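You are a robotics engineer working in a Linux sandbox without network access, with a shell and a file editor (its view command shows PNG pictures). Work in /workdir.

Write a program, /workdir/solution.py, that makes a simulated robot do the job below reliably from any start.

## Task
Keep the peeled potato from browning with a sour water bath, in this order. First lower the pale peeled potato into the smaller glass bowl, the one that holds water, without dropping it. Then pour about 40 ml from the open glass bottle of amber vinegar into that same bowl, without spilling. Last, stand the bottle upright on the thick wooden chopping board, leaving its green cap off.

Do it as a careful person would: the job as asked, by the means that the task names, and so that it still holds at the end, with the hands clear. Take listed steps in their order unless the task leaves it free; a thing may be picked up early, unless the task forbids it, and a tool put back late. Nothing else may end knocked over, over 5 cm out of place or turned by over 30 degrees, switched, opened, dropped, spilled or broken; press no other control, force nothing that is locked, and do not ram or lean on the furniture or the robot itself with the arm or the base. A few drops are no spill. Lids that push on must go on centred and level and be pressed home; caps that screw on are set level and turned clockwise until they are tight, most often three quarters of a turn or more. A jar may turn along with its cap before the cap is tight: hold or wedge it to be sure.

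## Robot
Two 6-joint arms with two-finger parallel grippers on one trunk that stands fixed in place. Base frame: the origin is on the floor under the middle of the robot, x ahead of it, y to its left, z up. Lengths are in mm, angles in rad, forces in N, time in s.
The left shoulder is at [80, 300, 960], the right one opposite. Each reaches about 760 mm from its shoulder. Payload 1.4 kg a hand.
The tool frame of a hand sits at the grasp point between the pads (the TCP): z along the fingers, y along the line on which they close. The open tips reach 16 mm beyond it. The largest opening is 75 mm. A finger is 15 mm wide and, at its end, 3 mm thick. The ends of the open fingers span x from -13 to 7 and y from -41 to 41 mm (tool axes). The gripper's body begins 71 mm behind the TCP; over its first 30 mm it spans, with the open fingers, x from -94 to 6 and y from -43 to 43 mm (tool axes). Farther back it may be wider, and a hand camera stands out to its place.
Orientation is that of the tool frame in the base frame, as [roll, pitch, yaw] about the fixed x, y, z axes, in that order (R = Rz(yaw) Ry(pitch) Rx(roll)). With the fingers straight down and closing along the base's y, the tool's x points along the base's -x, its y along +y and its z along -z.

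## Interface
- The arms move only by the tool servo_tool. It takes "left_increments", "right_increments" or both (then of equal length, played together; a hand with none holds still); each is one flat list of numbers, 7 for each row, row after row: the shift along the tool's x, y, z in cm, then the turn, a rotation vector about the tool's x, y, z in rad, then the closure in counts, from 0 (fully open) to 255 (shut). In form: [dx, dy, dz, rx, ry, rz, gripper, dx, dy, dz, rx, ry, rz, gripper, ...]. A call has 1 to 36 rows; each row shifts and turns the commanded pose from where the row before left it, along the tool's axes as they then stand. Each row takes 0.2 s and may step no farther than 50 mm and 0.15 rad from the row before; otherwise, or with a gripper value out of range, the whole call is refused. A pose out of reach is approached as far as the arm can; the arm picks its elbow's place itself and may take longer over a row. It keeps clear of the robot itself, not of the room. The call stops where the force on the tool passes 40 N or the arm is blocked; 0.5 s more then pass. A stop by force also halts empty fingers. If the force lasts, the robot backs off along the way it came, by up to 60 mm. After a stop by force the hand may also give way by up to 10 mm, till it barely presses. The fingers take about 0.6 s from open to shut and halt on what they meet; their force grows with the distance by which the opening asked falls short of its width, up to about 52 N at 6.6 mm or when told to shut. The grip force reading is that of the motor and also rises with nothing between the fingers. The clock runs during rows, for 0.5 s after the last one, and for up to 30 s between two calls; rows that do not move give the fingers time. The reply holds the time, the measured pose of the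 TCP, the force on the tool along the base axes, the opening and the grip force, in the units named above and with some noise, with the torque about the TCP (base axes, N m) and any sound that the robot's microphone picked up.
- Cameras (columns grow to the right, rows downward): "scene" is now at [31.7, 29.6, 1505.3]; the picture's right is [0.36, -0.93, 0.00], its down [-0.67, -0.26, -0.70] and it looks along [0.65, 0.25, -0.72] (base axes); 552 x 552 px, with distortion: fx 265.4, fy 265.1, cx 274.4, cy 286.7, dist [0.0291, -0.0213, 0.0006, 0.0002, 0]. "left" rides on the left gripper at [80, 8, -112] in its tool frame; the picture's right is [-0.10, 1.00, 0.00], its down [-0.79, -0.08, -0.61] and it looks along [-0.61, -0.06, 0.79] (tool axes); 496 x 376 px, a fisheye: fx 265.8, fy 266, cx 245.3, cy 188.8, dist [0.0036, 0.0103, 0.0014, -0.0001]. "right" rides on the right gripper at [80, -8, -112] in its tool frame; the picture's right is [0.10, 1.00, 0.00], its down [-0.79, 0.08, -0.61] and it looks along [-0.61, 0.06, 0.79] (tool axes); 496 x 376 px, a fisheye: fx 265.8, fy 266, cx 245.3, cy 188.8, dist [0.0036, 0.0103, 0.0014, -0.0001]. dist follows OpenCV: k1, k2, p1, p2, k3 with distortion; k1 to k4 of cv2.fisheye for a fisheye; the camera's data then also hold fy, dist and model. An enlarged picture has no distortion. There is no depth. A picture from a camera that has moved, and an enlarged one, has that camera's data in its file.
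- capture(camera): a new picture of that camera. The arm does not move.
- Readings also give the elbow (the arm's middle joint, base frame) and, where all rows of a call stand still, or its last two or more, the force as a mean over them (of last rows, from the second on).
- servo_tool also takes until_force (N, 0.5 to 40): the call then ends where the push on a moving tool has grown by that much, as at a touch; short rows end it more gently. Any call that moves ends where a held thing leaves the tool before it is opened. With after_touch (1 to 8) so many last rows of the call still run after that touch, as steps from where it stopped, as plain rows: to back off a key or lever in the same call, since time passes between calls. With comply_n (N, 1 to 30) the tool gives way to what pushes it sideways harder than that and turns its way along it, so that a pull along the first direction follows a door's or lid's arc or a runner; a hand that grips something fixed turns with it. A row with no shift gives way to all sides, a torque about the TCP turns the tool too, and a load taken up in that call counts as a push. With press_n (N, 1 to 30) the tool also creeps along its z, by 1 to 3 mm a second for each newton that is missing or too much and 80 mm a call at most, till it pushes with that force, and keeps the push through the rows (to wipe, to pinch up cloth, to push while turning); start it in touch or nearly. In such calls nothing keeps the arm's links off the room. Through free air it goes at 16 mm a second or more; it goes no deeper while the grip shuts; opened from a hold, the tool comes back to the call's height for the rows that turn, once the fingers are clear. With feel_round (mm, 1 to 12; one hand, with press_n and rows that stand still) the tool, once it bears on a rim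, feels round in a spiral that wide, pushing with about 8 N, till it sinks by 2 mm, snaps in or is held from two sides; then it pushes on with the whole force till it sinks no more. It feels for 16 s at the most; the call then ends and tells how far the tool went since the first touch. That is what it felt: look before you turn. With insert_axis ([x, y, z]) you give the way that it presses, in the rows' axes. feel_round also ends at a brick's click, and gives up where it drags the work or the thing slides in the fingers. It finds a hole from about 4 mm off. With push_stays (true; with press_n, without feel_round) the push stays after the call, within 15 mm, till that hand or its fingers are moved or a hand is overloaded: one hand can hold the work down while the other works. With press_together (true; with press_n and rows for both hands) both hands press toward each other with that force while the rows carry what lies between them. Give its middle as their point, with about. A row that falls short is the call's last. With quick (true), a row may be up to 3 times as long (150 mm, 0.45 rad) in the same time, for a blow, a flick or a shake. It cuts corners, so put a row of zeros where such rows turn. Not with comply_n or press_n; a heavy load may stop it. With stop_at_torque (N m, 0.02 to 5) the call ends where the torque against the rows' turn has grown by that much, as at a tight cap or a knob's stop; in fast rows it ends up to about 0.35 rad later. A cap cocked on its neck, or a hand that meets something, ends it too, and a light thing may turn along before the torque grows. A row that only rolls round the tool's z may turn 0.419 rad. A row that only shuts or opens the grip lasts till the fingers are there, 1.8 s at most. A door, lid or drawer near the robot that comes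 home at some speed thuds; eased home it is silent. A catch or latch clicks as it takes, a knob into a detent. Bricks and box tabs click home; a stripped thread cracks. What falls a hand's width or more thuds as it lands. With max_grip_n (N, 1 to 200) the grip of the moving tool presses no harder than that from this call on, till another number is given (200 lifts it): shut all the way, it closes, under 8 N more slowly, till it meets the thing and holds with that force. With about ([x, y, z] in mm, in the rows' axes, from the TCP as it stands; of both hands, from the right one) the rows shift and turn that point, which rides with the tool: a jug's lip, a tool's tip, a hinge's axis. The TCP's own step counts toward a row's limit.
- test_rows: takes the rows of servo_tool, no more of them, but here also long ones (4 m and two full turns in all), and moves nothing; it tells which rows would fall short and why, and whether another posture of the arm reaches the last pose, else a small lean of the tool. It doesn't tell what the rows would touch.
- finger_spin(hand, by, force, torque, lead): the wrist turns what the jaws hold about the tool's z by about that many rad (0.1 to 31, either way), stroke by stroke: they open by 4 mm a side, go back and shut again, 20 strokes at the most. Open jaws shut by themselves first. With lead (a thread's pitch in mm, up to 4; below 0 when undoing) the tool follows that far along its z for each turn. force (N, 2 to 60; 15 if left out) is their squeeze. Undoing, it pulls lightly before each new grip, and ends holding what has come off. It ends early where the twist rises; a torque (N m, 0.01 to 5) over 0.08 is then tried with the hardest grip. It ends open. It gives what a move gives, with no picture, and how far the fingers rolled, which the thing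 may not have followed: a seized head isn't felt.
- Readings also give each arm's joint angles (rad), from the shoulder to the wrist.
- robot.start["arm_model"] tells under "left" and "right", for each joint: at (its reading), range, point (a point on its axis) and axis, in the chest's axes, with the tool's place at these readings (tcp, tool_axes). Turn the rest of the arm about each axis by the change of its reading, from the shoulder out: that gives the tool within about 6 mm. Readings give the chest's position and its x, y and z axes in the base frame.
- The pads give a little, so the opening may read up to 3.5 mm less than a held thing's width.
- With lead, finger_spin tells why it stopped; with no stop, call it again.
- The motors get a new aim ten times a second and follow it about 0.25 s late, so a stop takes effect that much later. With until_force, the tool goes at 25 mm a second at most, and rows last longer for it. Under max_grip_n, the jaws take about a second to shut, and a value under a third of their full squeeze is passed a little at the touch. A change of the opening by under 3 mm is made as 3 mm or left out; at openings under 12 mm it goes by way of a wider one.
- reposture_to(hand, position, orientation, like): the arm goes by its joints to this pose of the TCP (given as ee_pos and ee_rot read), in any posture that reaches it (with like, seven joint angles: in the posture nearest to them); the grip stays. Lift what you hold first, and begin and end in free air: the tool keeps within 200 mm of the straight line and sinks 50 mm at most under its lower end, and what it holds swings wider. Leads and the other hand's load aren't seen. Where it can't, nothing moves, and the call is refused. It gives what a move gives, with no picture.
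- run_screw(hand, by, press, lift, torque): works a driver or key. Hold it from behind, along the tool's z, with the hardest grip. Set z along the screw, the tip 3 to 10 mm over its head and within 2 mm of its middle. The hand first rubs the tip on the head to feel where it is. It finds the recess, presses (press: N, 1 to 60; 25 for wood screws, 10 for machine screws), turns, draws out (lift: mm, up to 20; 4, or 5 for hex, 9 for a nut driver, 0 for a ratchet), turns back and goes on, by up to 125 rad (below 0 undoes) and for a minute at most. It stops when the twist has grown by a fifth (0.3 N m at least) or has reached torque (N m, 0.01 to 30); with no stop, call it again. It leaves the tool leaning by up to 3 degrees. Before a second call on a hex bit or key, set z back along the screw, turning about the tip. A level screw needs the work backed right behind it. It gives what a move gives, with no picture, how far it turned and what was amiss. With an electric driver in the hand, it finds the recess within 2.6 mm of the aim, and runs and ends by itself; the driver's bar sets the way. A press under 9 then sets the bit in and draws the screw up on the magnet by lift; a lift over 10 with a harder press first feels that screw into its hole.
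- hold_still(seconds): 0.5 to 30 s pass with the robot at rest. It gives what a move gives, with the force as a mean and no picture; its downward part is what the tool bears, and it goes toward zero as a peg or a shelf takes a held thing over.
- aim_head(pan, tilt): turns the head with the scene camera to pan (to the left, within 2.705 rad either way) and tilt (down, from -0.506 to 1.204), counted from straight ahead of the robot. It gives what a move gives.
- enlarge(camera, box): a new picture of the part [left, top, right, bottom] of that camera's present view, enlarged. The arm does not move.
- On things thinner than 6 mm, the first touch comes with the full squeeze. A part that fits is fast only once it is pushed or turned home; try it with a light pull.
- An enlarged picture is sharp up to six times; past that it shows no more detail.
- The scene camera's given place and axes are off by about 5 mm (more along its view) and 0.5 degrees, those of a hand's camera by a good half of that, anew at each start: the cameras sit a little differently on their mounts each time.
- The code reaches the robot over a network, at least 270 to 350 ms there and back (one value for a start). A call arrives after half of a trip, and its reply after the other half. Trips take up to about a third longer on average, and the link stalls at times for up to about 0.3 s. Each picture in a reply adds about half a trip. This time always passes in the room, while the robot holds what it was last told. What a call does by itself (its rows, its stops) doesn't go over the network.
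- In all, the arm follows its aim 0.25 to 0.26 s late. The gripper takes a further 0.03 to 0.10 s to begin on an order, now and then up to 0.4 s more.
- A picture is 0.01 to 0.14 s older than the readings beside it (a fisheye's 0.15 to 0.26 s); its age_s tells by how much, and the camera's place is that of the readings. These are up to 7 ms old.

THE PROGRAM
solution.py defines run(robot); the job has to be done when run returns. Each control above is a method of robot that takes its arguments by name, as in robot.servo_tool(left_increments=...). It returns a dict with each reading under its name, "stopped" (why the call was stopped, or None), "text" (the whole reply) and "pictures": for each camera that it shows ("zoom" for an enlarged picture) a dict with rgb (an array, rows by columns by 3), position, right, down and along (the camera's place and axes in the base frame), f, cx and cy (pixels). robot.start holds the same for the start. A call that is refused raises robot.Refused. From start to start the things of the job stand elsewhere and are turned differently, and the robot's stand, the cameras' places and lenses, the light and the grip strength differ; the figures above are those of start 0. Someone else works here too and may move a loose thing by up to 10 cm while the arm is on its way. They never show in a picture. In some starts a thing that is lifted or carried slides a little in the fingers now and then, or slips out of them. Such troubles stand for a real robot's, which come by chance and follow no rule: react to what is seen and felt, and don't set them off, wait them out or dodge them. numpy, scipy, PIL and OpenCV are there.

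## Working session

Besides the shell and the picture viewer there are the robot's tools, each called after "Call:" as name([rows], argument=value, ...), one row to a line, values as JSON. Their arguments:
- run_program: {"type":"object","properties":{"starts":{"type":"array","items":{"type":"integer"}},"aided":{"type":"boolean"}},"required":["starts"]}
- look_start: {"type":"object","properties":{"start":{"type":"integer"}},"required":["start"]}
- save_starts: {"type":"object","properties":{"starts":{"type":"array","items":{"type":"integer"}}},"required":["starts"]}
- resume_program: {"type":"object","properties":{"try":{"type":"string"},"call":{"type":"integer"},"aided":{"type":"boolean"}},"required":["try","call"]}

Start 0 reads:
time_s: 0.0
left_ee_pos: [305.6, 300.5, 1033.2]
left_ee_rot: [3.137, 0.002, 3.133]
left_contact_force: [-0.6, -0.1, 0.5]
left_moment: [-0.02, 0.03, 0.01]
left_gripper_width: 75.0
left_finger_force: 0.0
left_joint angles: [0.003, 0.084, 0.0, 1.525, 1.531, 1.576, -0.005]
left_elbow: [102.1, 300.1, 1223.1]
right_ee_pos: [236.6, -463.0, 1034.7]
right_ee_rot: [-3.131, 0.0, 3.136]
right_contact_force: [0.3, -1.1, -0.6]
right_moment: [-0.01, 0.02, 0.01]
right_gripper_width: 75.0
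right_finger_force: 0.1
right_joint angles: [-0.632, 0.023, 0.0, 1.583, 1.529, 1.58, -0.627]
right_elbow: [81.0, -315.2, 1224.0]
chest position: [0.1, 0.0, 960.0]
chest axes: [[1.0, 0.0, 0.0], [0.0, 1.0, 0.0], [0.0, 0.0, 1.0]]
head pan, tilt: [0.365, 0.799]
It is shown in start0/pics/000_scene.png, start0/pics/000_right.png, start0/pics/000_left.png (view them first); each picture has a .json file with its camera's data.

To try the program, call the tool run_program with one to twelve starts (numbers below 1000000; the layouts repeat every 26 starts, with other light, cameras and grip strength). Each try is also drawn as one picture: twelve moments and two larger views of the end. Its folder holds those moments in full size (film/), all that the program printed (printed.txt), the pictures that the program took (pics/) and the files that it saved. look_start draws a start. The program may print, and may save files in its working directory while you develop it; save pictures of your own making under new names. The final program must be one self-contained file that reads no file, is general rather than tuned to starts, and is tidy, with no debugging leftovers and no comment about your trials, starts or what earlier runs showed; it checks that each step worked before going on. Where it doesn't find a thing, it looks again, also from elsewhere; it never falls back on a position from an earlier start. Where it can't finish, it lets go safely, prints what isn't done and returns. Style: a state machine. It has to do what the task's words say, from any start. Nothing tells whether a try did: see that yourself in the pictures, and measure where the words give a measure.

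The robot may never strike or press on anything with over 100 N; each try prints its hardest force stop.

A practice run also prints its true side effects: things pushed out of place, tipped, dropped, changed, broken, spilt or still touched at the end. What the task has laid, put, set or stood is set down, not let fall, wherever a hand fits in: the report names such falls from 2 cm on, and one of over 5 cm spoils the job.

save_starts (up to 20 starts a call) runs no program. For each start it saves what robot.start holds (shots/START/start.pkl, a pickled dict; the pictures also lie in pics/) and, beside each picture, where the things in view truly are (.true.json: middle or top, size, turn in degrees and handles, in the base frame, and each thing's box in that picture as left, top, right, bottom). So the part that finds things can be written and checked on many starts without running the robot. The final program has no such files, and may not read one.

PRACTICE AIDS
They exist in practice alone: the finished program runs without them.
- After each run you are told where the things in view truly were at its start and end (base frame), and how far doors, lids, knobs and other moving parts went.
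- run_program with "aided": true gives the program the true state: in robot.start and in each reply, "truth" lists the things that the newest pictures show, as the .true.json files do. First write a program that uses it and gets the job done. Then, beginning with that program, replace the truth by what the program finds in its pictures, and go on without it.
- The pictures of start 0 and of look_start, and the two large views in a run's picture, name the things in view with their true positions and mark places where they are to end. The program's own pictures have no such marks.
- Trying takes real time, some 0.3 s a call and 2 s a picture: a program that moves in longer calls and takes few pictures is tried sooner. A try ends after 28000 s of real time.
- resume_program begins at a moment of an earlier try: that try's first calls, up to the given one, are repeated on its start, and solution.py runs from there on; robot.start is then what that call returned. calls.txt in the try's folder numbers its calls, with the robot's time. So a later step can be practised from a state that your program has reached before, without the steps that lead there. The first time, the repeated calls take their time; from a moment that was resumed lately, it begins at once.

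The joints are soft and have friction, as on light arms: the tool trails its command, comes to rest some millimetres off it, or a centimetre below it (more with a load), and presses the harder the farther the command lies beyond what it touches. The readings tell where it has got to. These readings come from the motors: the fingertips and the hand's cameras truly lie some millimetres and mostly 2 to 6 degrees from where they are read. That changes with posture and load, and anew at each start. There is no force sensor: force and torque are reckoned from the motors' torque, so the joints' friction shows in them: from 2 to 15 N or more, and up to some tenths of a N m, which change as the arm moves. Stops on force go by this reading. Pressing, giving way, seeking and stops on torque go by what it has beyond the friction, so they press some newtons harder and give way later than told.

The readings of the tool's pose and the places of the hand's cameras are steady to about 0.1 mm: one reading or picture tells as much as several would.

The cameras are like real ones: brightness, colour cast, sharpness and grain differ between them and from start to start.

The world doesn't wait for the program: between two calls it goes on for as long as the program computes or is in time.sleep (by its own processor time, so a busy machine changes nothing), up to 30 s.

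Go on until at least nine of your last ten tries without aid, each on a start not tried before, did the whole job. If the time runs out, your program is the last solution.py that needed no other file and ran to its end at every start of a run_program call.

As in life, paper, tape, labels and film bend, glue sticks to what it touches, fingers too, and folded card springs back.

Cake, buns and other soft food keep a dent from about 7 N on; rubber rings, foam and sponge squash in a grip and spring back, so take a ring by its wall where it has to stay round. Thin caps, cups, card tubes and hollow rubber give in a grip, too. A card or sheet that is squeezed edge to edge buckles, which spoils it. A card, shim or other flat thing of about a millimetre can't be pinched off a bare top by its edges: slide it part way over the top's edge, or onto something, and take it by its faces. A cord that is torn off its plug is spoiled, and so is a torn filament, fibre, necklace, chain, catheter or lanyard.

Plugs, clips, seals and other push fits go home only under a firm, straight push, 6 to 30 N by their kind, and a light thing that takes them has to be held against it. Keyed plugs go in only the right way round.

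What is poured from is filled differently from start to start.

```bash
cd /workdir; ls -laR . | head -50; cat start0/pics/*.json; nproc; free -g; python3 -c "import cv2, numpy, scipy, sys; print(cv2.__version__, numpy.__version__, scipy.__version__, sys.version)"; pip list 2>/dev/null
```

```text
.:
total 16
drwxr-xr-x  4 agent agent 4096 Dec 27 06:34 .
drwxr-xr-x 22 root  root  4096 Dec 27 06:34 ..
drwxr-xr-x  2 agent agent 4096 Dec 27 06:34 pics
drwxr-xr-x  3 agent agent 4096 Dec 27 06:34 start0

./pics:
total 8
drwxr-xr-x 2 agent agent 4096 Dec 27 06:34 .
drwxr-xr-x 4 agent agent 4096 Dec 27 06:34 ..

./start0:
total 12
drwxr-xr-x 3 agent agent 4096 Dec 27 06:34 .
drwxr-xr-x 4 agent agent 4096 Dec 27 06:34 ..
drwxr-xr-x 2 agent agent 4096 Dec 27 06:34 pics

./start0/pics:
total 968
drwxr-xr-x 2 agent agent   4096 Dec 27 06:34 .
drwxr-xr-x 3 agent agent   4096 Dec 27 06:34 ..
-rw-r--r-- 1 agent agent    271 Jan  1  1970 000_left.json
-rw-r--r-- 1 agent agent 261107 Jan  1  1970 000_left.png
-rw-r--r-- 1 agent agent    274 Jan  1  1970 000_right.json
-rw-r--r-- 1 agent agent 269918 Jan  1  1970 000_right.png
-rw-r--r-- 1 agent agent    272 Jan  1  1970 000_scene.json
-rw-r--r-- 1 agent agent 436762 Jan  1  1970 000_scene.png
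{"position": [224.9, 308.3, 1144.8], "right": [0.1053, 0.9944, 0.0044], "down": [0.7865, -0.086, 0.6115], "along": [0.6085, -0.061, -0.7912], "f": 265.8, "cx": 245.3, "cy": 188.8, "fy": 266.0, "dist": [0.0036, 0.0103, 0.0014, -0.0001], "model": "fisheye", "age_s": 0.228}{"position": [157.2, -469.9, 1146.6], "right": [-0.0934, 0.9955, -0.0124], "down": [0.7884, 0.0816, 0.6098], "along": [0.6081, 0.0473, -0.7924], "f": 265.8, "cx": 245.3, "cy": 188.8, "fy": 266.0, "dist": [0.0036, 0.0103, 0.0014, -0.0001], "model": "fisheye", "age_s": 0.197}{"position": [31.7, 29.6, 1505.3], "right": [0.3561, -0.9345, 0.0], "down": [-0.6702, -0.2554, -0.6969], "along": [0.6512, 0.2481, -0.7172], "f": 265.4, "cx": 274.4, "cy": 286.7, "fy": 265.1, "dist": [0.0291, -0.0213, 0.0006, 0.0002, 0], "model": "radial", "age_s": 0.024}2
               total        used        free      shared  buff/cache   available
Mem:               3           0           3           0           0           3
Swap:              0           0           0
4.12.0 2.3.5 1.16.1 3.13.15 (main, Aug  5 2026, 12:25:43) [GCC 15.3.0]
```

View /workdir/start0/pics/000_scene.png

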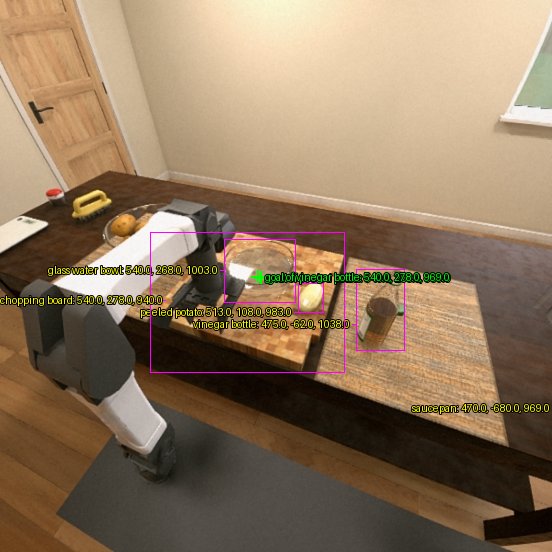

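View /workdir/start0/pics/000_left.png

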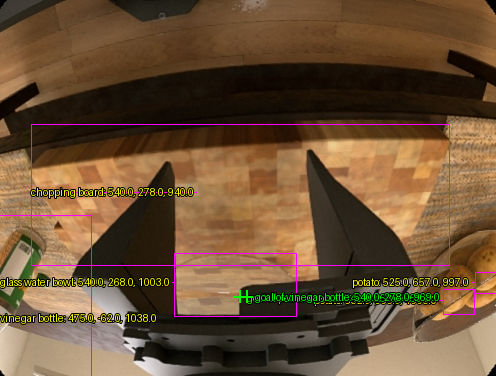

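View /workdir/start0/pics/000_right.png

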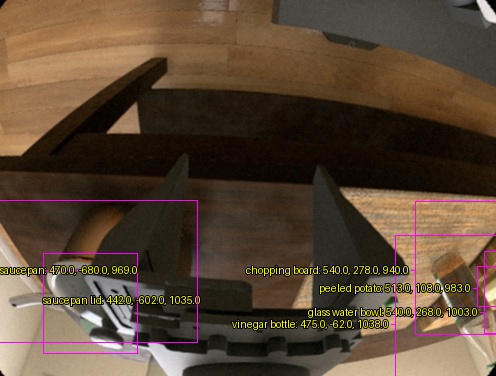

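Call:
save_starts(starts=[0,1,2,3,4,5,6,7,8,9,10,11,12,13,14,15,16,17,18,19])

```text
shots/0: start.pkl, pics/000_scene.true.json, pics/000_right.true.json, pics/000_left.true.json
shots/1: start.pkl, pics/000_scene.true.json, pics/000_right.true.json, pics/000_left.true.json
shots/2: start.pkl, pics/000_scene.true.json, pics/000_right.true.json, pics/000_left.true.json
shots/3: start.pkl, pics/000_scene.true.json, pics/000_right.true.json, pics/000_left.true.json
shots/4: start.pkl, pics/000_scene.true.json, pics/000_right.true.json, pics/000_left.true.json
shots/5: start.pkl, pics/000_scene.true.json, pics/000_right.true.json, pics/000_left.true.json
shots/6: start.pkl, pics/000_scene.true.json, pics/000_right.true.json, pics/000_left.true.json
shots/7: start.pkl, pics/000_scene.true.json, pics/000_right.true.json, pics/000_left.true.json
shots/8: start.pkl, pics/000_scene.true.json, pics/000_right.true.json, pics/000_left.true.json
shots/9: start.pkl, pics/000_scene.true.json, pics/000_right.true.json, pics/000_left.true.json
shots/10: start.pkl, pics/000_scene.true.json, pics/000_right.true.json, pics/000_left.true.json
shots/11: start.pkl, pics/000_scene.true.json, pics/000_right.true.json, pics/000_left.true.json
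shots/12: start.pkl, pics/000_scene.true.json, pics/000_right.true.json, pics/000_left.true.json
shots/13: start.pkl, pics/000_scene.true.json, pics/000_right.true.json, pics/000_left.true.json
shots/14: start.pkl, pics/000_scene.true.json, pics/000_right.true.json, pics/000_left.true.json
shots/15: start.pkl, pics/000_scene.true.json, pics/000_right.true.json, pics/000_left.true.json
shots/16: start.pkl, pics/000_scene.true.json, pics/000_right.true.json, pics/000_left.true.json
shots/17: start.pkl, pics/000_scene.true.json, pics/000_right.true.json, pics/000_left.true.json
shots/18: start.pkl, pics/000_scene.true.json, pics/000_right.true.json, pics/000_left.true.json
shots/19: start.pkl, pics/000_scene.true.json, pics/000_right.true.json, pics/000_left.true.json
```

Call:
save_starts(starts=[20,21,22,23,24,25,26,27,28,29,30,31,32,33,34,35,36,37,38,39])

```text
shots/20: start.pkl, pics/000_scene.true.json, pics/000_right.true.json, pics/000_left.true.json
shots/21: start.pkl, pics/000_scene.true.json, pics/000_right.true.json, pics/000_left.true.json
shots/22: start.pkl, pics/000_scene.true.json, pics/000_right.true.json, pics/000_left.true.json
shots/23: start.pkl, pics/000_scene.true.json, pics/000_right.true.json, pics/000_left.true.json
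shots/24: start.pkl, pics/000_scene.true.json, pics/000_right.true.json, pics/000_left.true.json
shots/25: start.pkl, pics/000_scene.true.json, pics/000_right.true.json, pics/000_left.true.json
shots/26: start.pkl, pics/000_scene.true.json, pics/000_right.true.json, pics/000_left.true.json
shots/27: start.pkl, pics/000_scene.true.json, pics/000_right.true.json, pics/000_left.true.json
shots/28: start.pkl, pics/000_scene.true.json, pics/000_right.true.json, pics/000_left.true.json
shots/29: start.pkl, pics/000_scene.true.json, pics/000_right.true.json, pics/000_left.true.json
shots/30: start.pkl, pics/000_scene.true.json, pics/000_right.true.json, pics/000_left.true.json
shots/31: start.pkl, pics/000_scene.true.json, pics/000_right.true.json, pics/000_left.true.json
shots/32: start.pkl, pics/000_scene.true.json, pics/000_right.true.json, pics/000_left.true.json
shots/33: start.pkl, pics/000_scene.true.json, pics/000_right.true.json, pics/000_left.true.json
shots/34: start.pkl, pics/000_scene.true.json, pics/000_right.true.json, pics/000_left.true.json
shots/35: start.pkl, pics/000_scene.true.json, pics/000_right.true.json, pics/000_left.true.json
shots/36: start.pkl, pics/000_scene.true.json, pics/000_right.true.json, pics/000_left.true.json
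shots/37: start.pkl, pics/000_scene.true.json, pics/000_right.true.json, pics/000_left.true.json
shots/38: start.pkl, pics/000_scene.true.json, pics/000_right.true.json, pics/000_left.true.json
shots/39: start.pkl, pics/000_scene.true.json, pics/000_right.true.json, pics/000_left.true.json
```

```bash
cd /workdir; ls shots/0 shots/0/pics; cat shots/0/pics/000_scene.true.json; echo; cat shots/0/pics/000_left.true.json; echo; python3 -c "
import pickle, pprint
d=pickle.load(open('shots/0/start.pkl','rb'))
for k,v in d.items():
    if k=='pictures':
        for c,p in v.items():
            print(c,{a:(b.shape if hasattr(b,'shape') and a=='rgb' else b) for a,b in p.items()})
    else:
        print(k, ':', end=' '); pprint.pprint(v,width=200)
"
```

```text
shots/0:
pics
start.pkl

shots/0/pics:
000_left.json
000_left.png
000_left.true.json
000_right.json
000_right.png
000_right.true.json
000_scene.json
000_scene.png
000_scene.true.json
{"time_s": 0.0, "things": [{"name": "peeled potato", "centre": [513.0, 108.0, 983.0], "size": [108.0, 54.0, 47.0], "yaw": 173.0, "tilt": 3, "foot_top_z": [957.0, 1009.0], "box": [298, 283, 323, 312]}, {"name": "glass water bowl", "centre": [540.0, 268.0, 1003.0], "size": [195.0, 195.0, 86.0], "yaw": 90.0, "tilt": 0, "foot_top_z": [960.0, 1046.0], "box": [224, 239, 295, 302]}, {"name": "vinegar bottle", "centre": [475.0, -62.0, 1038.0], "size": [66.0, 66.0, 233.0], "yaw": 127.0, "tilt": 0, "foot_top_z": [921.0, 1155.0], "box": [356, 269, 404, 350]}, {"name": "chopping board", "centre": [540.0, 278.0, 940.0], "size": [440.0, 429.0, 40.0], "yaw": 90.0, "tilt": 0, "foot_top_z": [920.0, 960.0], "box": [150, 232, 344, 372]}, {"name": "saucepan lid", "centre": [442.0, -602.0, 1035.0], "size": [180.0, 180.0, 58.0], "yaw": -70.0, "tilt": 0, "foot_top_z":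 [1006.0, 1065.0], "handles": [[442.0, -602.0, 1058.0]]}, {"name": "saucepan", "centre": [470.0, -680.0, 969.0], "size": [344.0, 178.0, 97.0], "yaw": -70.0, "tilt": 0, "foot_top_z": [920.0, 1017.0], "handles": [[507.0, -783.0, 1005.0]], "box": [583, 396, 587, 417]}, {"name": "potato", "centre": [552.0, 605.0, 1008.0], "size": [82.0, 54.0, 50.0], "yaw": -175.0, "tilt": 24, "foot_top_z": [969.0, 1048.0]}, {"name": "potato", "centre": [525.0, 657.0, 997.0], "size": [90.0, 66.0, 58.0], "yaw": 33.0, "tilt": 5, "foot_top_z": [965.0, 1029.0]}]}
{"time_s": 0.0, "things": [{"name": "peeled potato", "centre": [513.0, 108.0, 983.0], "size": [108.0, 54.0, 47.0], "yaw": 173.0, "tilt": 3, "foot_top_z": [957.0, 1009.0]}, {"name": "glass water bowl", "centre": [540.0, 268.0, 1003.0], "size": [195.0, 195.0, 86.0], "yaw": 90.0, "tilt": 0, "foot_top_z": [960.0, 1046.0], "box": [174, 253, 296, 316]}, {"name": "vinegar bottle", "centre": [475.0, -62.0, 1038.0], "size": [66.0, 66.0, 233.0], "yaw": 127.0, "tilt": 0, "foot_top_z": [921.0, 1155.0], "box": [-63, 215, 91, 424]}, {"name": "chopping board", "centre": [540.0, 278.0, 940.0], "size": [440.0, 429.0, 40.0], "yaw": 90.0, "tilt": 0, "foot_top_z": [920.0, 960.0], "box": [31, 124, 449, 265]}, {"name": "saucepan lid", "centre": [442.0, -602.0, 1035.0], "size": [180.0, 180.0, 58.0], "yaw": -70.0, "tilt": 0, "foot_top_z": [1006.0, 1065.0], "handles": [[442.0, -602.0, 1058.0]]}, {"name": "saucepan", "centre": [470.0, -680.0, 969.0], "size": [344.0, 178.0, 97.0], "yaw": -70.0, "tilt": 0, "foot_top_z": [920.0, 1017.0], "handles": [[507.0, -783.0, 1005.0]]}, {"name": "potato", "centre": [552.0, 605.0, 1008.0], "size": [82.0, 54.0, 50.0], "yaw": -175.0, "tilt": 24, "foot_top_z": [969.0, 1048.0], "box": [443, 289, 474, 314]}, {"name": "potato", "centre":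 [525.0, 657.0, 997.0], "size": [90.0, 66.0, 58.0], "yaw": 33.0, "tilt": 5, "foot_top_z": [965.0, 1029.0], "box": [475, 272, 502, 293]}]}
stopped : None
text : ('time_s: 0.0\n'
 'left_ee_pos: [305.6, 300.5, 1033.2]\n'
 'left_ee_rot: [3.137, 0.002, 3.133]\n'
 'left_contact_force: [-0.6, -0.1, 0.5]\n'
 'left_moment: [-0.02, 0.03, 0.01]\n'
 'left_gripper_width: 75.0\n'
 'left_finger_force: 0.0\n'
 'left_joint angles: [0.003, 0.084, 0.0, 1.525, 1.531, 1.576, -0.005]\n'
 'left_elbow: [102.1, 300.1, 1223.1]\n'
 'right_ee_pos: [236.6, -463.0, 1034.7]\n'
 'right_ee_rot: [-3.131, 0.0, 3.136]\n'
 'right_contact_force: [0.3, -1.1, -0.6]\n'
 'right_moment: [-0.01, 0.02, 0.01]\n'
 'right_gripper_width: 75.0\n'
 'right_finger_force: 0.1\n'
 'right_joint angles: [-0.632, 0.023, 0.0, 1.583, 1.529, 1.58, -0.627]\n'
 'right_elbow: [81.0, -315.2, 1224.0]\n'
 'chest position: [0.1, 0.0, 960.0]\n'
 'chest axes: [[1.0, 0.0, 0.0], [0.0, 1.0, 0.0], [0.0, 0.0, 1.0]]\n'
 'head pan, tilt: [0.365, 0.799]')
time_s : 0.0
left_ee_pos : [305.6, 300.5, 1033.2]
left_ee_rot : [3.137, 0.002, 3.133]
left_contact_force : [-0.6, -0.1, 0.5]
left_moment : [-0.02, 0.03, 0.01]
left_gripper_width : 75.0
left_finger_force : 0.0
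left_joint angles : [0.003, 0.084, 0.0, 1.525, 1.531, 1.576, -0.005]
left_elbow : [102.1, 300.1, 1223.1]
right_ee_pos : [236.6, -463.0, 1034.7]
right_ee_rot : [-3.131, 0.0, 3.136]
right_contact_force : [0.3, -1.1, -0.6]
right_moment : [-0.01, 0.02, 0.01]
right_gripper_width : 75.0
right_finger_force : 0.1
right_joint angles : [-0.632, 0.023, 0.0, 1.583, 1.529, 1.58, -0.627]
right_elbow : [81.0, -315.2, 1224.0]
chest position : [0.1, 0.0, 960.0]
chest axes : [[1.0, 0.0, 0.0], [0.0, 1.0, 0.0], [0.0, 0.0, 1.0]]
head pan, tilt : [0.365, 0.799]
scene {'position': array([  31.7,   29.6, 1505.3]), 'right': array([ 0.3561, -0.9345,  0.    ]), 'down': array([-0.6702, -0.2554, -0.6969]), 'along': array([ 0.6512,  0.2481, -0.7172]), 'f': 265.4, 'cx': 274.4, 'cy': 286.7, 'fy': 265.1, 'dist': array([ 0.0291, -0.0213,  0.0006,  0.0002,  0.    ]), 'model': 'radial', 'age_s': 0.024, 'rgb': (552, 552, 3)}
right {'position': array([ 157.2, -469.9, 1146.6]), 'right': array([-0.0934,  0.9955, -0.0124]), 'down': array([0.7884, 0.0816, 0.6098]), 'along': array([ 0.6081,  0.0473, -0.7924]), 'f': 265.8, 'cx': 245.3, 'cy': 188.8, 'fy': 266.0, 'dist': array([ 0.0036,  0.0103,  0.0014, -0.0001]), 'model': 'fisheye', 'age_s': 0.197, 'rgb': (376, 496, 3)}
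left {'position': array([ 224.9,  308.3, 1144.8]), 'right': array([0.1053, 0.9944, 0.0044]), 'down': array([ 0.7865, -0.086 ,  0.6115]), 'along': array([ 0.6085, -0.061 , -0.7912]), 'f': 265.8, 'cx': 245.3, 'cy': 188.8, 'fy': 266.0, 'dist': array([ 0.0036,  0.0103,  0.0014, -0.0001]), 'model': 'fisheye', 'age_s': 0.228, 'rgb': (376, 496, 3)}
arm_model : {'left': {'at': [0.00314, 0.08395, 0.0, 1.52524, 1.53135, 1.57656, -0.00506],
          'axis': [[0.0, 0.0, -1.0], [0.0032, 1.0, 0.0], [0.0, 0.0, 0.0], [0.0032, 1.0, 0.0], [0.0032, 1.0, 0.0], [1.0, -0.0032, 0.0012], [-0.0012, -0.0058, 1.0]],
          'point': [[60.0, 300.0, -40.9], [80.0, 299.9, 0.0], [80.0, 299.9, 0.0], [102.1, 299.8, 263.1], [349.2, 299.1, 313.6], [388.8, 299.0, 239.7], [349.4, 299.3, 204.3]],
          'range': [[-2.58309, 3.01942], [-1.53589, 2.05949], [0.0, 0.0], [0.03491, 3.05433], [-1.53589, 1.53589], [0.03491, 3.10669], [-2.05949, 2.05949]],
          'slides': [False, False, False, False, False, False, False],
          'tcp': [305.5, 300.4, 73.3],
          'tool_axes': [[-1.0, 0.0082, -0.0011], [0.0082, 1.0, 0.0058], [0.0012, 0.0058, -1.0]]},
 'right': {'at': [-0.63181, 0.02304, 0.0, 1.58354, 1.52873, 1.58022, -0.62745],
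           'axis': [[0.0, 0.0, 1.0], [0.5907, 0.8069, 0.0], [0.0, 0.0, 0.0], [0.5907, 0.8069, 0.0], [0.5907, 0.8069, 0.0], [-0.8069, 0.5906, -0.0064], [-0.0004, -0.0113, -0.9999]],
           'point': [[60.0, -300.0, -40.9], [76.2, -311.8, 0.0], [76.2, -311.8, 0.0], [81.0, -315.4, 263.9], [280.3, -461.3, 315.2], [312.6, -484.9, 241.4], [280.7, -462.0, 205.9]],
           'range': [[-2.58309, 3.01942], [-1.53589, 2.05949], [0.0, 0.0], [0.03491, 3.05433], [-1.53589, 1.53589], [0.03491, 3.10669], [-2.05949, 2.05949]],
           'slides': [False, False, False, False, False, False, False],
           'tcp': [236.6, -463.2, 74.9],
           'tool_axes': [[-1.0, 0.0045, 0.0004], [0.0045, 0.9999, -0.0113], [-0.0004, -0.0113, -0.9999]]}}
```

```bash
cd /workdir; cat > tab.py <<'E'
import pickle, json, numpy as np
for s in range(40):
    d=pickle.load(open(f'shots/{s}/start.pkl','rb'))
    t=json.load(open(f'shots/{s}/pics/000_scene.true.json'))['things']
    print(s,'L',d['left_ee_pos'],'R',d['right_ee_pos'],'chest',d['chest position'],d['chest axes'][0],'head',d['head pan, tilt'], 'f',d['pictures']['scene']['f'])
    for o in t:
        if o['name'] in('peeled potato','glass water bowl','vinegar bottle','chopping board'):
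            print('    ',o['name'][:14].ljust(14),o['centre'],o['size'],o['yaw'],o['tilt'],o['foot_top_z'])
    print('     others',[(o['name'],[int(v) for v in o['centre']]) for o in t if o['name'] not in('peeled potato','glass water bowl','vinegar bottle','chopping board')])
E
python3 tab.py | head -170
```

```text
0 L [305.6, 300.5, 1033.2] R [236.6, -463.0, 1034.7] chest [0.1, 0.0, 960.0] [1.0, 0.0, 0.0] head [0.365, 0.799] f 265.4
     peeled potato  [513.0, 108.0, 983.0] [108.0, 54.0, 47.0] 173.0 3 [957.0, 1009.0]
     glass water bo [540.0, 268.0, 1003.0] [195.0, 195.0, 86.0] 90.0 0 [960.0, 1046.0]
     vinegar bottle [475.0, -62.0, 1038.0] [66.0, 66.0, 233.0] 127.0 0 [921.0, 1155.0]
     chopping board [540.0, 278.0, 940.0] [440.0, 429.0, 40.0] 90.0 0 [920.0, 960.0]
     others [('saucepan lid', [442, -602, 1035]), ('saucepan', [470, -680, 969]), ('potato', [552, 605, 1008]), ('potato', [525, 657, 997])]
1 L [235.6, 459.5, 1034.9] R [312.8, -298.6, 894.6] chest [0.2, 0.0, 959.9] [1.0, 0.0, 0.0] head [0.201, 0.902] f 276.3
     peeled potato  [513.0, -15.0, 983.0] [108.0, 54.0, 47.0] 179.0 3 [957.0, 1009.0]
     glass water bo [590.0, 168.0, 1003.0] [195.0, 195.0, 86.0] 90.0 0 [960.0, 1046.0]
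     vinegar bottle [624.0, -146.0, 1038.0] [66.0, 66.0, 233.0] -178.0 0 [921.0, 1155.0]
     chopping board [590.0, 178.0, 940.0] [440.0, 429.0, 40.0] 90.0 0 [920.0, 960.0]
     others [('woven placemat', [610, -253, 921]), ('lid', [649, -230, 929]), ('potato', [575, 557, 997]), ('potato', [602, 505, 1008]), ('potato', [577, 620, 976]), ('woven placemat', [609, 614, 921]), ('large glass bowl', [642, 584, 979]), ('potato', [622, 673, 1022]), ('potato', [653, 606, 1003]), ('potato', [675, 516, 992])]
2 L [234.4, 460.4, 1035.3] R [305.7, -300.4, 886.8] chest [0.1, 0.1, 959.8] [1.0, 0.0, 0.0] head [0.208, 0.899] f 296.4
     peeled potato  [572.0, 62.0, 983.0] [108.0, 54.0, 47.0] 0.0 3 [957.0, 1009.0]
     glass water bo [590.0, 218.0, 1003.0] [195.0, 195.0, 86.0] 90.0 0 [960.0, 1046.0]
     vinegar bottle [526.0, -140.0, 1038.0] [66.0, 66.0, 233.0] -116.0 0 [922.0, 1155.0]
     chopping board [590.0, 228.0, 940.0] [440.0, 429.0, 40.0] 90.0 0 [920.0, 960.0]
     others [('woven placemat', [609, -202, 921]), ('lid', [650, -180, 929]), ('potato', [575, 607, 997]), ('potato', [602, 555, 1008]), ('potato', [577, 670, 976]), ('saucepan lid', [492, -652, 1035]), ('saucepan', [520, -730, 969]), ('woven placemat', [609, 664, 921]), ('large glass bowl', [642, 634, 979])]
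3 L [313.6, 297.9, 1033.7] R [237.8, -462.0, 1034.3] chest [0.0, -0.1, 959.9] [1.0, 0.0, 0.0] head [0.34, 0.756] f 270.5
     peeled potato  [523.0, 99.0, 983.0] [108.0, 54.0, 47.0] -89.0 3 [957.0, 1009.0]
     glass water bo [540.0, 268.0, 1003.0] [195.0, 195.0, 86.0] 90.0 0 [960.0, 1046.0]
     vinegar bottle [676.0, -74.0, 1038.0] [66.0, 66.0, 233.0] 145.0 1 [921.0, 1155.0]
     chopping board [540.0, 278.0, 940.0] [440.0, 429.0, 40.0] 90.0 0 [920.0, 960.0]
     others [('saucepan lid', [442, -602, 1035]), ('saucepan', [470, -680, 969]), ('potato', [552, 605, 1008]), ('potato', [525, 657, 997]), ('potato', [625, 616, 992])]
4 L [238.0, 460.9, 1034.2] R [310.5, -300.4, 891.4] chest [0.1, 0.1, 960.1] [1.0, 0.0, 0.0] head [0.311, 0.894] f 298.8
     peeled potato  [528.0, 54.0, 983.0] [108.0, 54.0, 47.0] 22.0 3 [957.0, 1009.0]
     glass water bo [590.0, 218.0, 1003.0] [195.0, 195.0, 86.0] 90.0 0 [960.0, 1046.0]
     vinegar bottle [734.0, -92.0, 1038.0] [66.0, 66.0, 233.0] 39.0 1 [921.0, 1155.0]
     chopping board [590.0, 228.0, 940.0] [440.0, 429.0, 40.0] 90.0 0 [920.0, 960.0]
     others [('woven placemat', [610, -202, 921]), ('lid', [649, -180, 929]), ('potato', [575, 607, 997]), ('potato', [602, 555, 1008]), ('potato', [577, 670, 976]), ('saucepan lid', [492, -652, 1035]), ('saucepan', [520, -730, 969]), ('woven placemat', [609, 664, 921]), ('large glass bowl', [642, 634, 979])]
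5 L [236.9, 462.3, 1034.4] R [308.5, -299.5, 890.2] chest [0.0, 0.1, 960.0] [1.0, 0.0, 0.0] head [0.209, 0.717] f 257.1
     peeled potato  [588.0, 49.0, 983.0] [108.0, 54.0, 47.0] 12.0 3 [957.0, 1009.0]
     glass water bo [590.0, 218.0, 1003.0] [195.0, 195.0, 86.0] 90.0 0 [960.0, 1046.0]
     vinegar bottle [478.0, -98.0, 1038.0] [66.0, 66.0, 233.0] 31.0 0 [921.0, 1155.0]
     chopping board [590.0, 228.0, 940.0] [440.0, 429.0, 40.0] 90.0 0 [920.0, 960.0]
     others [('woven placemat', [609, -202, 921]), ('lid', [650, -180, 929]), ('potato', [575, 607, 997]), ('potato', [602, 555, 1008]), ('potato', [577, 670, 976]), ('saucepan lid', [492, -652, 1035]), ('saucepan', [520, -730, 969]), ('woven placemat', [609, 664, 921]), ('large glass bowl', [642, 634, 979])]
6 L [236.1, 458.5, 1034.4] R [309.5, -302.3, 890.4] chest [0.2, 0.1, 959.9] [1.0, 0.0, 0.0] head [0.202, 0.661] f 257.0
     peeled potato  [557.0, 69.0, 983.0] [108.0, 54.0, 47.0] 6.0 3 [957.0, 1009.0]
     glass water bo [590.0, 218.0, 1003.0] [195.0, 195.0, 86.0] 90.0 0 [960.0, 1046.0]
     vinegar bottle [485.0, -93.0, 1038.0] [66.0, 66.0, 233.0] 29.0 1 [921.0, 1155.0]
     chopping board [590.0, 228.0, 940.0] [440.0, 429.0, 40.0] 90.0 0 [920.0, 960.0]
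     others [('woven placemat', [609, -202, 921]), ('lid', [649, -180, 929]), ('potato', [575, 607, 997]), ('potato', [602, 555, 1008]), ('potato', [577, 670, 976]), ('saucepan lid', [492, -652, 1035]), ('saucepan', [520, -730, 969]), ('woven placemat', [609, 664, 921]), ('large glass bowl', [642, 634, 979])]
7 L [238.1, 461.5, 1033.9] R [308.8, -299.5, 889.9] chest [-0.1, -0.1, 959.9] [1.0, 0.0, 0.0] head [0.192, 0.901] f 265.7
     peeled potato  [434.0, 141.0, 983.0] [108.0, 54.0, 47.0] -84.0 3 [957.0, 1009.0]
     glass water bo [590.0, 218.0, 1003.0] [195.0, 195.0, 86.0] 90.0 0 [960.0, 1046.0]
     vinegar bottle [652.0, -89.0, 1038.0] [66.0, 66.0, 233.0] -59.0 0 [921.0, 1155.0]
     chopping board [590.0, 228.0, 940.0] [440.0, 429.0, 40.0] 90.0 0 [920.0, 960.0]
     others [('woven placemat', [609, -202, 921]), ('lid', [649, -180, 929]), ('potato', [575, 607, 997]), ('potato', [602, 555, 1008]), ('potato', [577, 670, 976]), ('saucepan lid', [492, -652, 1035]), ('saucepan', [520, -730, 969]), ('woven placemat', [609, 664, 921]), ('large glass bowl', [642, 634, 979])]
8 L [237.9, 461.3, 1033.9] R [308.4, -299.8, 888.4] chest [0.0, -0.0, 959.9] [1.0, 0.0, 0.0] head [0.291, 0.881] f 262.7
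     peeled potato  [603.0, 105.0, 983.0] [108.0, 54.0, 47.0] 167.0 3 [957.0, 1009.0]
     glass water bo [590.0, 268.0, 1003.0] [195.0, 195.0, 86.0] 90.0 0 [960.0, 1046.0]
     vinegar bottle [552.0, -100.0, 1038.0] [66.0, 66.0, 233.0] 127.0 1 [921.0, 1156.0]
     chopping board [590.0, 278.0, 940.0] [440.0, 429.0, 40.0] 90.0 0 [920.0, 960.0]
     others [('woven placemat', [609, -152, 921]), ('saucepan lid', [492, -602, 1035]), ('saucepan', [520, -680, 969]), ('lid', [649, -130, 929]), ('potato', [602, 605, 1008]), ('potato', [575, 657, 997]), ('potato', [577, 720, 976])]
9 L [241.1, 466.6, 1033.3] R [309.0, -302.3, 891.0] chest [-0.0, -0.1, 960.0] [1.0, 0.0, 0.0] head [0.295, 0.686] f 278.4
     peeled potato  [544.0, 43.0, 983.0] [108.0, 54.0, 47.0] -4.0 3 [957.0, 1009.0]
     glass water bo [590.0, 218.0, 1003.0] [195.0, 195.0, 86.0] 90.0 0 [960.0, 1046.0]
     vinegar bottle [728.0, -56.0, 1038.0] [66.0, 66.0, 233.0] 121.0 2 [920.0, 1156.0]
     chopping board [590.0, 228.0, 940.0] [440.0, 429.0, 40.0] 90.0 0 [920.0, 960.0]
     others [('woven placemat', [609, -202, 921]), ('lid', [649, -180, 929]), ('potato', [575, 607, 997]), ('potato', [602, 555, 1008]), ('potato', [577, 670, 976]), ('saucepan lid', [492, -652, 1035]), ('saucepan', [520, -730, 969]), ('woven placemat', [609, 664, 921]), ('large glass bowl', [642, 634, 979]), ('potato', [675, 566, 992])]
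10 L [237.1, 463.4, 1034.4] R [310.2, -301.0, 890.9] chest [0.1, -0.1, 960.1] [1.0, 0.0, 0.0] head [0.281, 0.871] f 259.0
     peeled potato  [536.0, 49.0, 983.0] [108.0, 54.0, 47.0] 88.0 3 [957.0, 1009.0]
     glass water bo [590.0, 218.0, 1003.0] [195.0, 195.0, 86.0] 90.0 0 [960.0, 1046.0]
     vinegar bottle [710.0, -104.0, 1038.0] [66.0, 66.0, 233.0] 86.0 1 [921.0, 1155.0]
     chopping board [590.0, 228.0, 940.0] [440.0, 429.0, 40.0] 90.0 0 [920.0, 960.0]
     others [('woven placemat', [610, -202, 921]), ('lid', [649, -180, 929]), ('potato', [575, 607, 997]), ('potato', [602, 555, 1008]), ('potato', [577, 670, 976]), ('saucepan lid', [492, -652, 1035]), ('saucepan', [520, -730, 969]), ('woven placemat', [609, 664, 921]), ('large glass bowl', [642, 634, 979])]
11 L [236.7, 462.9, 1034.1] R [309.6, -302.6, 891.9] chest [0.1, -0.1, 960.1] [1.0, 0.0, 0.0] head [0.18, 0.887] f 299.5
     peeled potato  [609.0, 0.0, 983.0] [108.0, 54.0, 47.0] -15.0 3 [957.0, 1009.0]
     glass water bo [590.0, 168.0, 1003.0] [195.0, 195.0, 86.0] 90.0 0 [960.0, 1046.0]
     vinegar bottle [660.0, -104.0, 1038.0] [66.0, 66.0, 233.0] 106.0 1 [921.0, 1156.0]
     chopping board [590.0, 178.0, 940.0] [440.0, 429.0, 40.0] 90.0 0 [920.0, 960.0]
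     others [('woven placemat', [610, -252, 921]), ('lid', [649, -230, 929]), ('potato', [575, 557, 997]), ('potato', [602, 505, 1008]), ('potato', [577, 620, 976]), ('woven placemat', [609, 614, 921]), ('large glass bowl', [642, 584, 979]), ('potato', [622, 673, 1022]), ('potato', [653, 606, 1003]), ('potato', [675, 516, 992])]
12 L [240.6, 465.7, 1034.6] R [309.5, -302.9, 890.5] chest [0.2, 0.0, 959.9] [1.0, 0.0, 0.0] head [0.197, 0.735] f 268.1
     peeled potato  [551.0, 99.0, 983.0] [108.0, 54.0, 47.0] 86.0 3 [957.0, 1009.0]
     glass water bo [590.0, 268.0, 1003.0] [195.0, 195.0, 86.0] 90.0 0 [960.0, 1046.0]
     vinegar bottle [572.0, -170.0, 1038.0] [66.0, 66.0, 233.0] 71.0 0 [921.0, 1155.0]
     chopping board [590.0, 278.0, 940.0] [440.0, 429.0, 40.0] 90.0 0 [920.0, 960.0]
     others [('woven placemat', [609, -152, 921]), ('saucepan lid', [492, -602, 1035]), ('saucepan', [520, -680, 969]), ('lid', [650, -130, 929]), ('potato', [602, 605, 1008]), ('potato', [575, 657, 997]), ('potato', [577, 720, 976])]
13 L [236.9, 463.0, 1034.7] R [308.8, -299.4, 889.6] chest [-0.0, -0.0, 960.1] [1.0, 0.0, 0.0] head [0.25, 0.787] f 271.0
     peeled potato  [414.0, 120.0, 983.0] [108.0, 54.0, 47.0] -73.0 3 [957.0, 1009.0]
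     glass water bo [590.0, 218.0, 1003.0] [195.0, 195.0, 86.0] 90.0 0 [960.0, 1046.0]
     vinegar bottle [575.0, -124.0, 1038.0] [66.0, 66.0, 233.0] -33.0 1 [921.0, 1155.0]
     chopping board [590.0, 228.0, 940.0] [440.0, 429.0, 40.0] 90.0 0 [920.0, 960.0]
     others [('woven placemat', [609, -202, 921]), ('lid', [649, -180, 929]), ('potato', [575, 607, 997]), ('potato', [602, 555, 1008]), ('potato', [577, 670, 976]), ('saucepan lid', [492, -652, 1035]), ('saucepan', [520, -730, 969]), ('woven placemat', [609, 664, 921]), ('large glass bowl', [642, 634, 979])]
14 L [237.6, 462.8, 1034.2] R [310.4, -301.8, 892.8] chest [-0.0, 0.1, 959.9] [1.0, 0.0, 0.0] head [0.197, 0.749] f 285.2
     peeled potato  [541.0, 44.0, 983.0] [108.0, 54.0, 47.0] 5.0 3 [957.0, 1009.0]
     glass water bo [590.0, 218.0, 1003.0] [195.0, 195.0, 86.0] 90.0 0 [960.0, 1046.0]
     vinegar bottle [516.0, -107.0, 1038.0] [66.0, 66.0, 233.0] 20.0 1 [921.0, 1155.0]
     chopping board [590.0, 228.0, 940.0] [440.0, 429.0, 40.0] 90.0 0 [920.0, 960.0]
     others [('woven placemat', [610, -202, 921]), ('lid', [649, -180, 929]), ('potato', [575, 607, 997]), ('potato', [602, 555, 1008]), ('potato', [577, 670, 976]), ('saucepan lid', [492, -652, 1035]), ('saucepan', [520, -730, 969]), ('woven placemat', [609, 664, 921]), ('large glass bowl', [642, 634, 979])]
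15 L [238.2, 460.5, 1033.9] R [309.4, -303.3, 891.3] chest [-0.1, 0.2, 960.1] [1.0, 0.0, 0.0] head [0.314, 0.681] f 264.9
     peeled potato  [527.0, 43.0, 983.0] [108.0, 54.0, 47.0] -159.0 3 [957.0, 1009.0]
     glass water bo [590.0, 218.0, 1003.0] [195.0, 195.0, 86.0] 90.0 0 [960.0, 1046.0]
     vinegar bottle [715.0, -46.0, 1038.0] [66.0, 66.0, 233.0] -75.0 0 [921.0, 1155.0]
     chopping board [590.0, 228.0, 940.0] [440.0, 429.0, 40.0] 90.0 0 [920.0, 960.0]
     others [('woven placemat', [610, -202, 921]), ('lid', [650, -180, 929]), ('potato', [575, 607, 997]), ('potato', [602, 555, 1008]), ('potato', [577, 670, 976]), ('saucepan lid', [492, -652, 1035]), ('saucepan', [520, -730, 969]), ('woven placemat', [609, 664, 921]), ('large glass bowl', [642, 634, 979])]
16 L [305.8, 299.8, 884.8] R [306.5, -298.6, 884.9] chest [-0.1, -0.1, 959.9] [1.0, 0.0, 0.0] head [0.274, 0.859] f 268.1
     peeled potato  [591.0, 112.0, 983.0] [108.0, 54.0, 47.0] -178.0 3 [957.0, 1009.0]
     glass water bo [640.0, 268.0, 1003.0] [195.0, 195.0, 86.0] 90.0 0 [960.0, 1046.0]
     vinegar bottle [578.0, -51.0, 1038.0] [66.0, 66.0, 233.0] 79.0 0 [921.0, 1155.0]
     chopping board [640.0, 278.0, 940.0] [440.0, 429.0, 40.0] 90.0 0 [920.0, 960.0]
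     others [('woven placemat', [659, -152, 921]), ('saucepan lid', [542, -602, 1035]), ('saucepan', [570, -680, 969]), ('lid', [699, -130, 929])]
17 L [304.7, 298.3, 1033.0] R [237.1, -463.2, 1034.5] chest [-0.0, -0.1, 960.0] [1.0, 0.0, 0.0] head [0.372, 0.976] f 255.1
     peeled potato  [522.0, 93.0, 983.0] [108.0, 54.0, 47.0] -150.0 3 [957.0, 1009.0]
     glass water bo [540.0, 268.0, 1003.0] [195.0, 195.0, 86.0] 90.0 0 [960.0, 1046.0]
     vinegar bottle [697.0, -38.0, 1038.0] [66.0, 66.0, 233.0] 73.0 0 [921.0, 1155.0]
     chopping board [540.0, 278.0, 940.0] [440.0, 429.0, 40.0] 90.0 0 [920.0, 960.0]
     others [('saucepan lid', [442, -602, 1035]), ('saucepan', [470, -680, 969]), ('potato', [552, 605, 1008]), ('potato', [525, 657, 997])]
18 L [305.7, 302.0, 1033.2] R [236.3, -462.6, 1034.4] chest [0.1, 0.2, 960.0] [1.0, 0.0, 0.0] head [0.396, 0.929] f 287.9
     peeled potato  [528.0, 104.0, 983.0] [108.0, 54.0, 47.0] -24.0 3 [957.0, 1009.0]
     glass water bo [540.0, 268.0, 1003.0] [195.0, 195.0, 86.0] 90.0 0 [960.0, 1046.0]
     vinegar bottle [552.0, 4.0, 1038.0] [66.0, 66.0, 233.0] 102.0 0 [921.0, 1155.0]
     chopping board [540.0, 278.0, 940.0] [440.0, 429.0, 40.0] 90.0 0 [920.0, 960.0]
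     others [('saucepan lid', [442, -602, 1035]), ('saucepan', [470, -680, 969]), ('potato', [552, 605, 1008]), ('potato', [525, 657, 997])]
19 L [236.6, 463.0, 1034.5] R [308.5, -301.9, 890.3] chest [-0.0, 0.1, 959.8] [1.0, 0.0, 0.0] head [0.262, 0.911] f 256.3
     peeled potato  [618.0, 74.0, 983.0] [108.0, 54.0, 47.0] -172.0 3 [957.0, 1009.0]
     glass water bo [590.0, 218.0, 1003.0] [195.0, 195.0, 86.0] 90.0 0 [960.0, 1046.0]
     vinegar bottle [610.0, -109.0, 1038.0] [66.0, 66.0, 233.0] 17.0 1 [921.0, 1156.0]
     chopping board [590.0, 228.0, 940.0] [440.0, 429.0, 40.0] 90.0 0 [920.0, 960.0]
     others [('woven placemat', [609, -202, 921]), ('lid', [649, -180, 929]), ('potato', [575, 607, 997]), ('potato', [602, 555, 1008]), ('potato', [577, 670, 976]), ('saucepan lid', [492, -652, 1035]), ('saucepan', [520, -730, 969]), ('woven placemat', [609, 664, 921]), ('large glass bowl', [642, 634, 979])]
20 L [238.0, 460.9, 1033.8] R [312.0, -302.9, 893.5] chest [0.1, 0.0, 959.9] [1.0, 0.0, 0.0] head [0.223, 0.728] f 255.6
     peeled potato  [431.0, 114.0, 983.0] [108.0, 54.0, 47.0] -115.0 3 [957.0, 1009.0]
     glass water bo [590.0, 218.0, 1003.0] [195.0, 195.0, 86.0] 90.0 0 [960.0, 1046.0]
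     vinegar bottle [549.0, -139.0, 1038.0] [66.0, 66.0, 233.0] 65.0 0 [922.0, 1155.0]
     chopping board [590.0, 228.0, 940.0] [440.0, 429.0, 40.0] 90.0 0 [920.0, 960.0]
     others [('woven placemat', [610, -202, 921]), ('lid', [650, -180, 929]), ('potato', [575, 607, 997]), ('potato', [602, 555, 1008]), ('potato', [577, 670, 976]), ('saucepan lid', [492, -652, 1035]), ('saucepan', [520, -730, 969]), ('woven placemat', [609, 664, 921]), ('large glass bowl', [642, 634, 979])]
21 L [236.3, 463.0, 1034.6] R [303.9, -298.3, 886.6] chest [0.1, -0.1, 959.9] [1.0, 0.0, 0.0] head [0.279, 0.726] f 287.4
     peeled potato  [405.0, 120.0, 983.0] [108.0, 54.0, 47.0] -81.0 3 [957.0, 1009.0]
     glass water bo [590.0, 218.0, 1003.0] [195.0, 195.0, 86.0] 90.0 0 [960.0, 1046.0]
     vinegar bottle [585.0, -80.0, 1038.0] [66.0, 66.0, 233.0] 85.0 1 [921.0, 1155.0]
     chopping board [590.0, 228.0, 940.0] [440.0, 429.0, 40.0] 90.0 0 [920.0, 960.0]
     others [('woven placemat', [609, -203, 921]), ('lid', [649, -180, 929]), ('potato', [575, 607, 997]), ('potato', [602, 555, 1008]), ('potato', [577, 670, 976]), ('saucepan lid', [492, -652, 1035]), ('saucepan', [520, -730, 969]), ('woven placemat', [609, 664, 921]), ('large glass bowl', [642, 634, 979])]
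22 L [304.7, 299.4, 1033.1] R [237.1, -463.0, 1034.6] chest [0.1, 0.0, 960.1] [1.0, 0.0, 0.0] head [0.253, 0.92] f 270.7
     peeled potato  [505.0, 47.0, 983.0] [108.0, 54.0, 47.0] 135.0 3 [957.0, 1009.0]
     glass water bo [540.0, 218.0, 1003.0] [195.0, 195.0, 86.0] 90.0 0 [960.0, 1046.0]
     vinegar bottle [507.0, -122.0, 1038.0] [66.0, 66.0, 233.0] 106.0 1 [921.0, 1155.0]
     chopping board [540.0, 228.0, 940.0] [440.0, 429.0, 40.0] 90.0 0 [920.0, 960.0]
     others [('saucepan lid', [442, -652, 1035]), ('saucepan', [470, -730, 969]), ('potato', [552, 555, 1008]), ('potato', [525, 607, 997]), ('potato', [625, 566, 992]), ('woven placemat', [559, -203, 921]), ('potato', [527, 670, 976]), ('large glass bowl', [592, 634, 979])]
23 L [303.2, 301.5, 1032.9] R [237.0, -463.4, 1034.8] chest [0.1, -0.2, 960.0] [1.0, 0.0, 0.0] head [0.401, 0.759] f 271.7
     peeled potato  [461.0, 85.0, 983.0] [108.0, 54.0, 47.0] 169.0 3 [957.0, 1009.0]
     glass water bo [540.0, 268.0, 1003.0] [195.0, 195.0, 86.0] 90.0 0 [960.0, 1046.0]
     vinegar bottle [584.0, -7.0, 1038.0] [66.0, 66.0, 233.0] 82.0 1 [921.0, 1155.0]
     chopping board [540.0, 278.0, 940.0] [440.0, 429.0, 40.0] 90.0 0 [920.0, 960.0]
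     others [('saucepan lid', [442, -602, 1035]), ('saucepan', [470, -680, 969]), ('potato', [552, 605, 1008]), ('potato', [525, 657, 997])]
24 L [238.4, 460.9, 1034.3] R [308.7, -300.2, 889.2] chest [0.1, -0.0, 960.0] [1.0, 0.0, 0.0] head [0.312, 0.824] f 304.3
     peeled potato  [428.0, 116.0, 983.0] [108.0, 54.0, 47.0] -163.0 3 [957.0, 1009.0]
     glass water bo [590.0, 268.0, 1003.0] [195.0, 195.0, 86.0] 90.0 0 [960.0, 1046.0]
     vinegar bottle [480.0, -65.0, 1038.0] [66.0, 66.0, 233.0] 10.0 0 [921.0, 1155.0]
     chopping board [590.0, 278.0, 940.0] [440.0, 429.0, 40.0] 90.0 0 [920.0, 960.0]
     others [('woven placemat', [609, -152, 921]), ('saucepan lid', [492, -602, 1035]), ('saucepan', [520, -680, 969]), ('lid', [649, -130, 929]), ('potato', [602, 605, 1008]), ('potato', [575, 657, 997]), ('potato', [577, 720, 976])]
25 L [305.4, 301.2, 1033.5] R [239.2, -464.7, 1035.1] chest [-0.2, -0.0, 959.9] [1.0, 0.0, 0.0] head [0.372, 0.73] f 256.8
     peeled potato  [535.0, 100.0, 983.0] [108.0, 54.0, 47.0] 18.0 3 [957.0, 1009.0]
     glass water bo [540.0, 268.0, 1003.0] [195.0, 195.0, 86.0] 90.0 0 [960.0, 1046.0]
     vinegar bottle [418.0, -44.0, 1038.0] [66.0, 66.0, 233.0] 162.0 1 [921.0, 1155.0]
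     chopping board [540.0, 278.0, 940.0] [440.0, 429.0, 40.0] 90.0 0 [920.0, 960.0]
     others [('saucepan lid', [442, -602, 1035]), ('saucepan', [470, -680, 969]), ('potato', [552, 605, 1008]), ('potato', [525, 657, 997])]
26 L [305.6, 302.3, 1033.4] R [236.6, -463.3, 1035.0] chest [0.0, -0.0, 959.9] [1.0, 0.0, 0.0] head [0.332, 0.949] f 278.3
     peeled potato  [513.0, 108.0, 983.0] [108.0, 54.0, 47.0] 173.0 3 [957.0, 1009.0]
     glass water bo [540.0, 268.0, 1003.0] [195.0, 195.0, 86.0] 90.0 0 [960.0, 1046.0]
     vinegar bottle [475.0, -62.0, 1038.0] [66.0, 66.0, 233.0] 127.0 0 [921.0, 1155.0]
     chopping board [540.0, 278.0, 940.0] [440.0, 429.0, 40.0] 90.0 0 [920.0, 960.0]
     others [('saucepan lid', [442, -602, 1035]), ('saucepan', [470, -680, 969]), ('potato', [552, 605, 1008]), ('potato', [525, 657, 997])]
27 L [236.1, 459.1, 1035.0] R [309.8, -303.9, 892.6] chest [-0.0, -0.1, 960.2] [1.0, 0.0, 0.0] head [0.18, 0.817] f 264.7
     peeled potato  [513.0, -15.0, 983.0] [108.0, 54.0, 47.0] 179.0 3 [957.0, 1009.0]
     glass water bo [590.0, 168.0, 1003.0] [195.0, 195.0, 86.0] 90.0 0 [960.0, 1046.0]
     vinegar bottle [624.0, -146.0, 1038.0] [66.0, 66.0, 233.0] -178.0 0 [921.0, 1155.0]
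     chopping board [590.0, 178.0, 940.0] [440.0, 429.0, 40.0] 90.0 0 [920.0, 960.0]
     others [('woven placemat', [610, -253, 921]), ('lid', [650, -230, 929]), ('potato', [575, 557, 997]), ('potato', [602, 505, 1008]), ('potato', [577, 620, 976]), ('woven placemat', [609, 614, 921]), ('large glass bowl', [642, 584, 979]), ('potato', [622, 673, 1022]), ('potato', [653, 606, 1003]), ('potato', [675, 516, 992])]
28 L [234.6, 460.5, 1035.3] R [305.8, -300.4, 886.9] chest [-0.1, -0.0, 960.1] [1.0, 0.0, 0.0] head [0.22, 0.763] f 276.6
     peeled potato  [572.0, 62.0, 983.0] [108.0, 54.0, 47.0] 0.0 3 [957.0, 1009.0]
```

```bash
cd /workdir; mkdir -p dbg; python3 -c "
import pickle, numpy as np, cv2
for g in range(3):
    ims=[]
    for s in range(g*9,g*9+9):
        d=pickle.load(open(f'shots/{s}/start.pkl','rb'))
        im=d['pictures']['scene']['rgb'][...,::-1].copy()
        cv2.putText(im,str(s),(10,30),0,1,(0,0,255),2)
        ims.append(im)
    cv2.imwrite(f'dbg/m{g}.png',np.vstack([np.hstack(ims[i*3:i*3+3]) for i in range(3)]))
"
```

```text
(no output)
```

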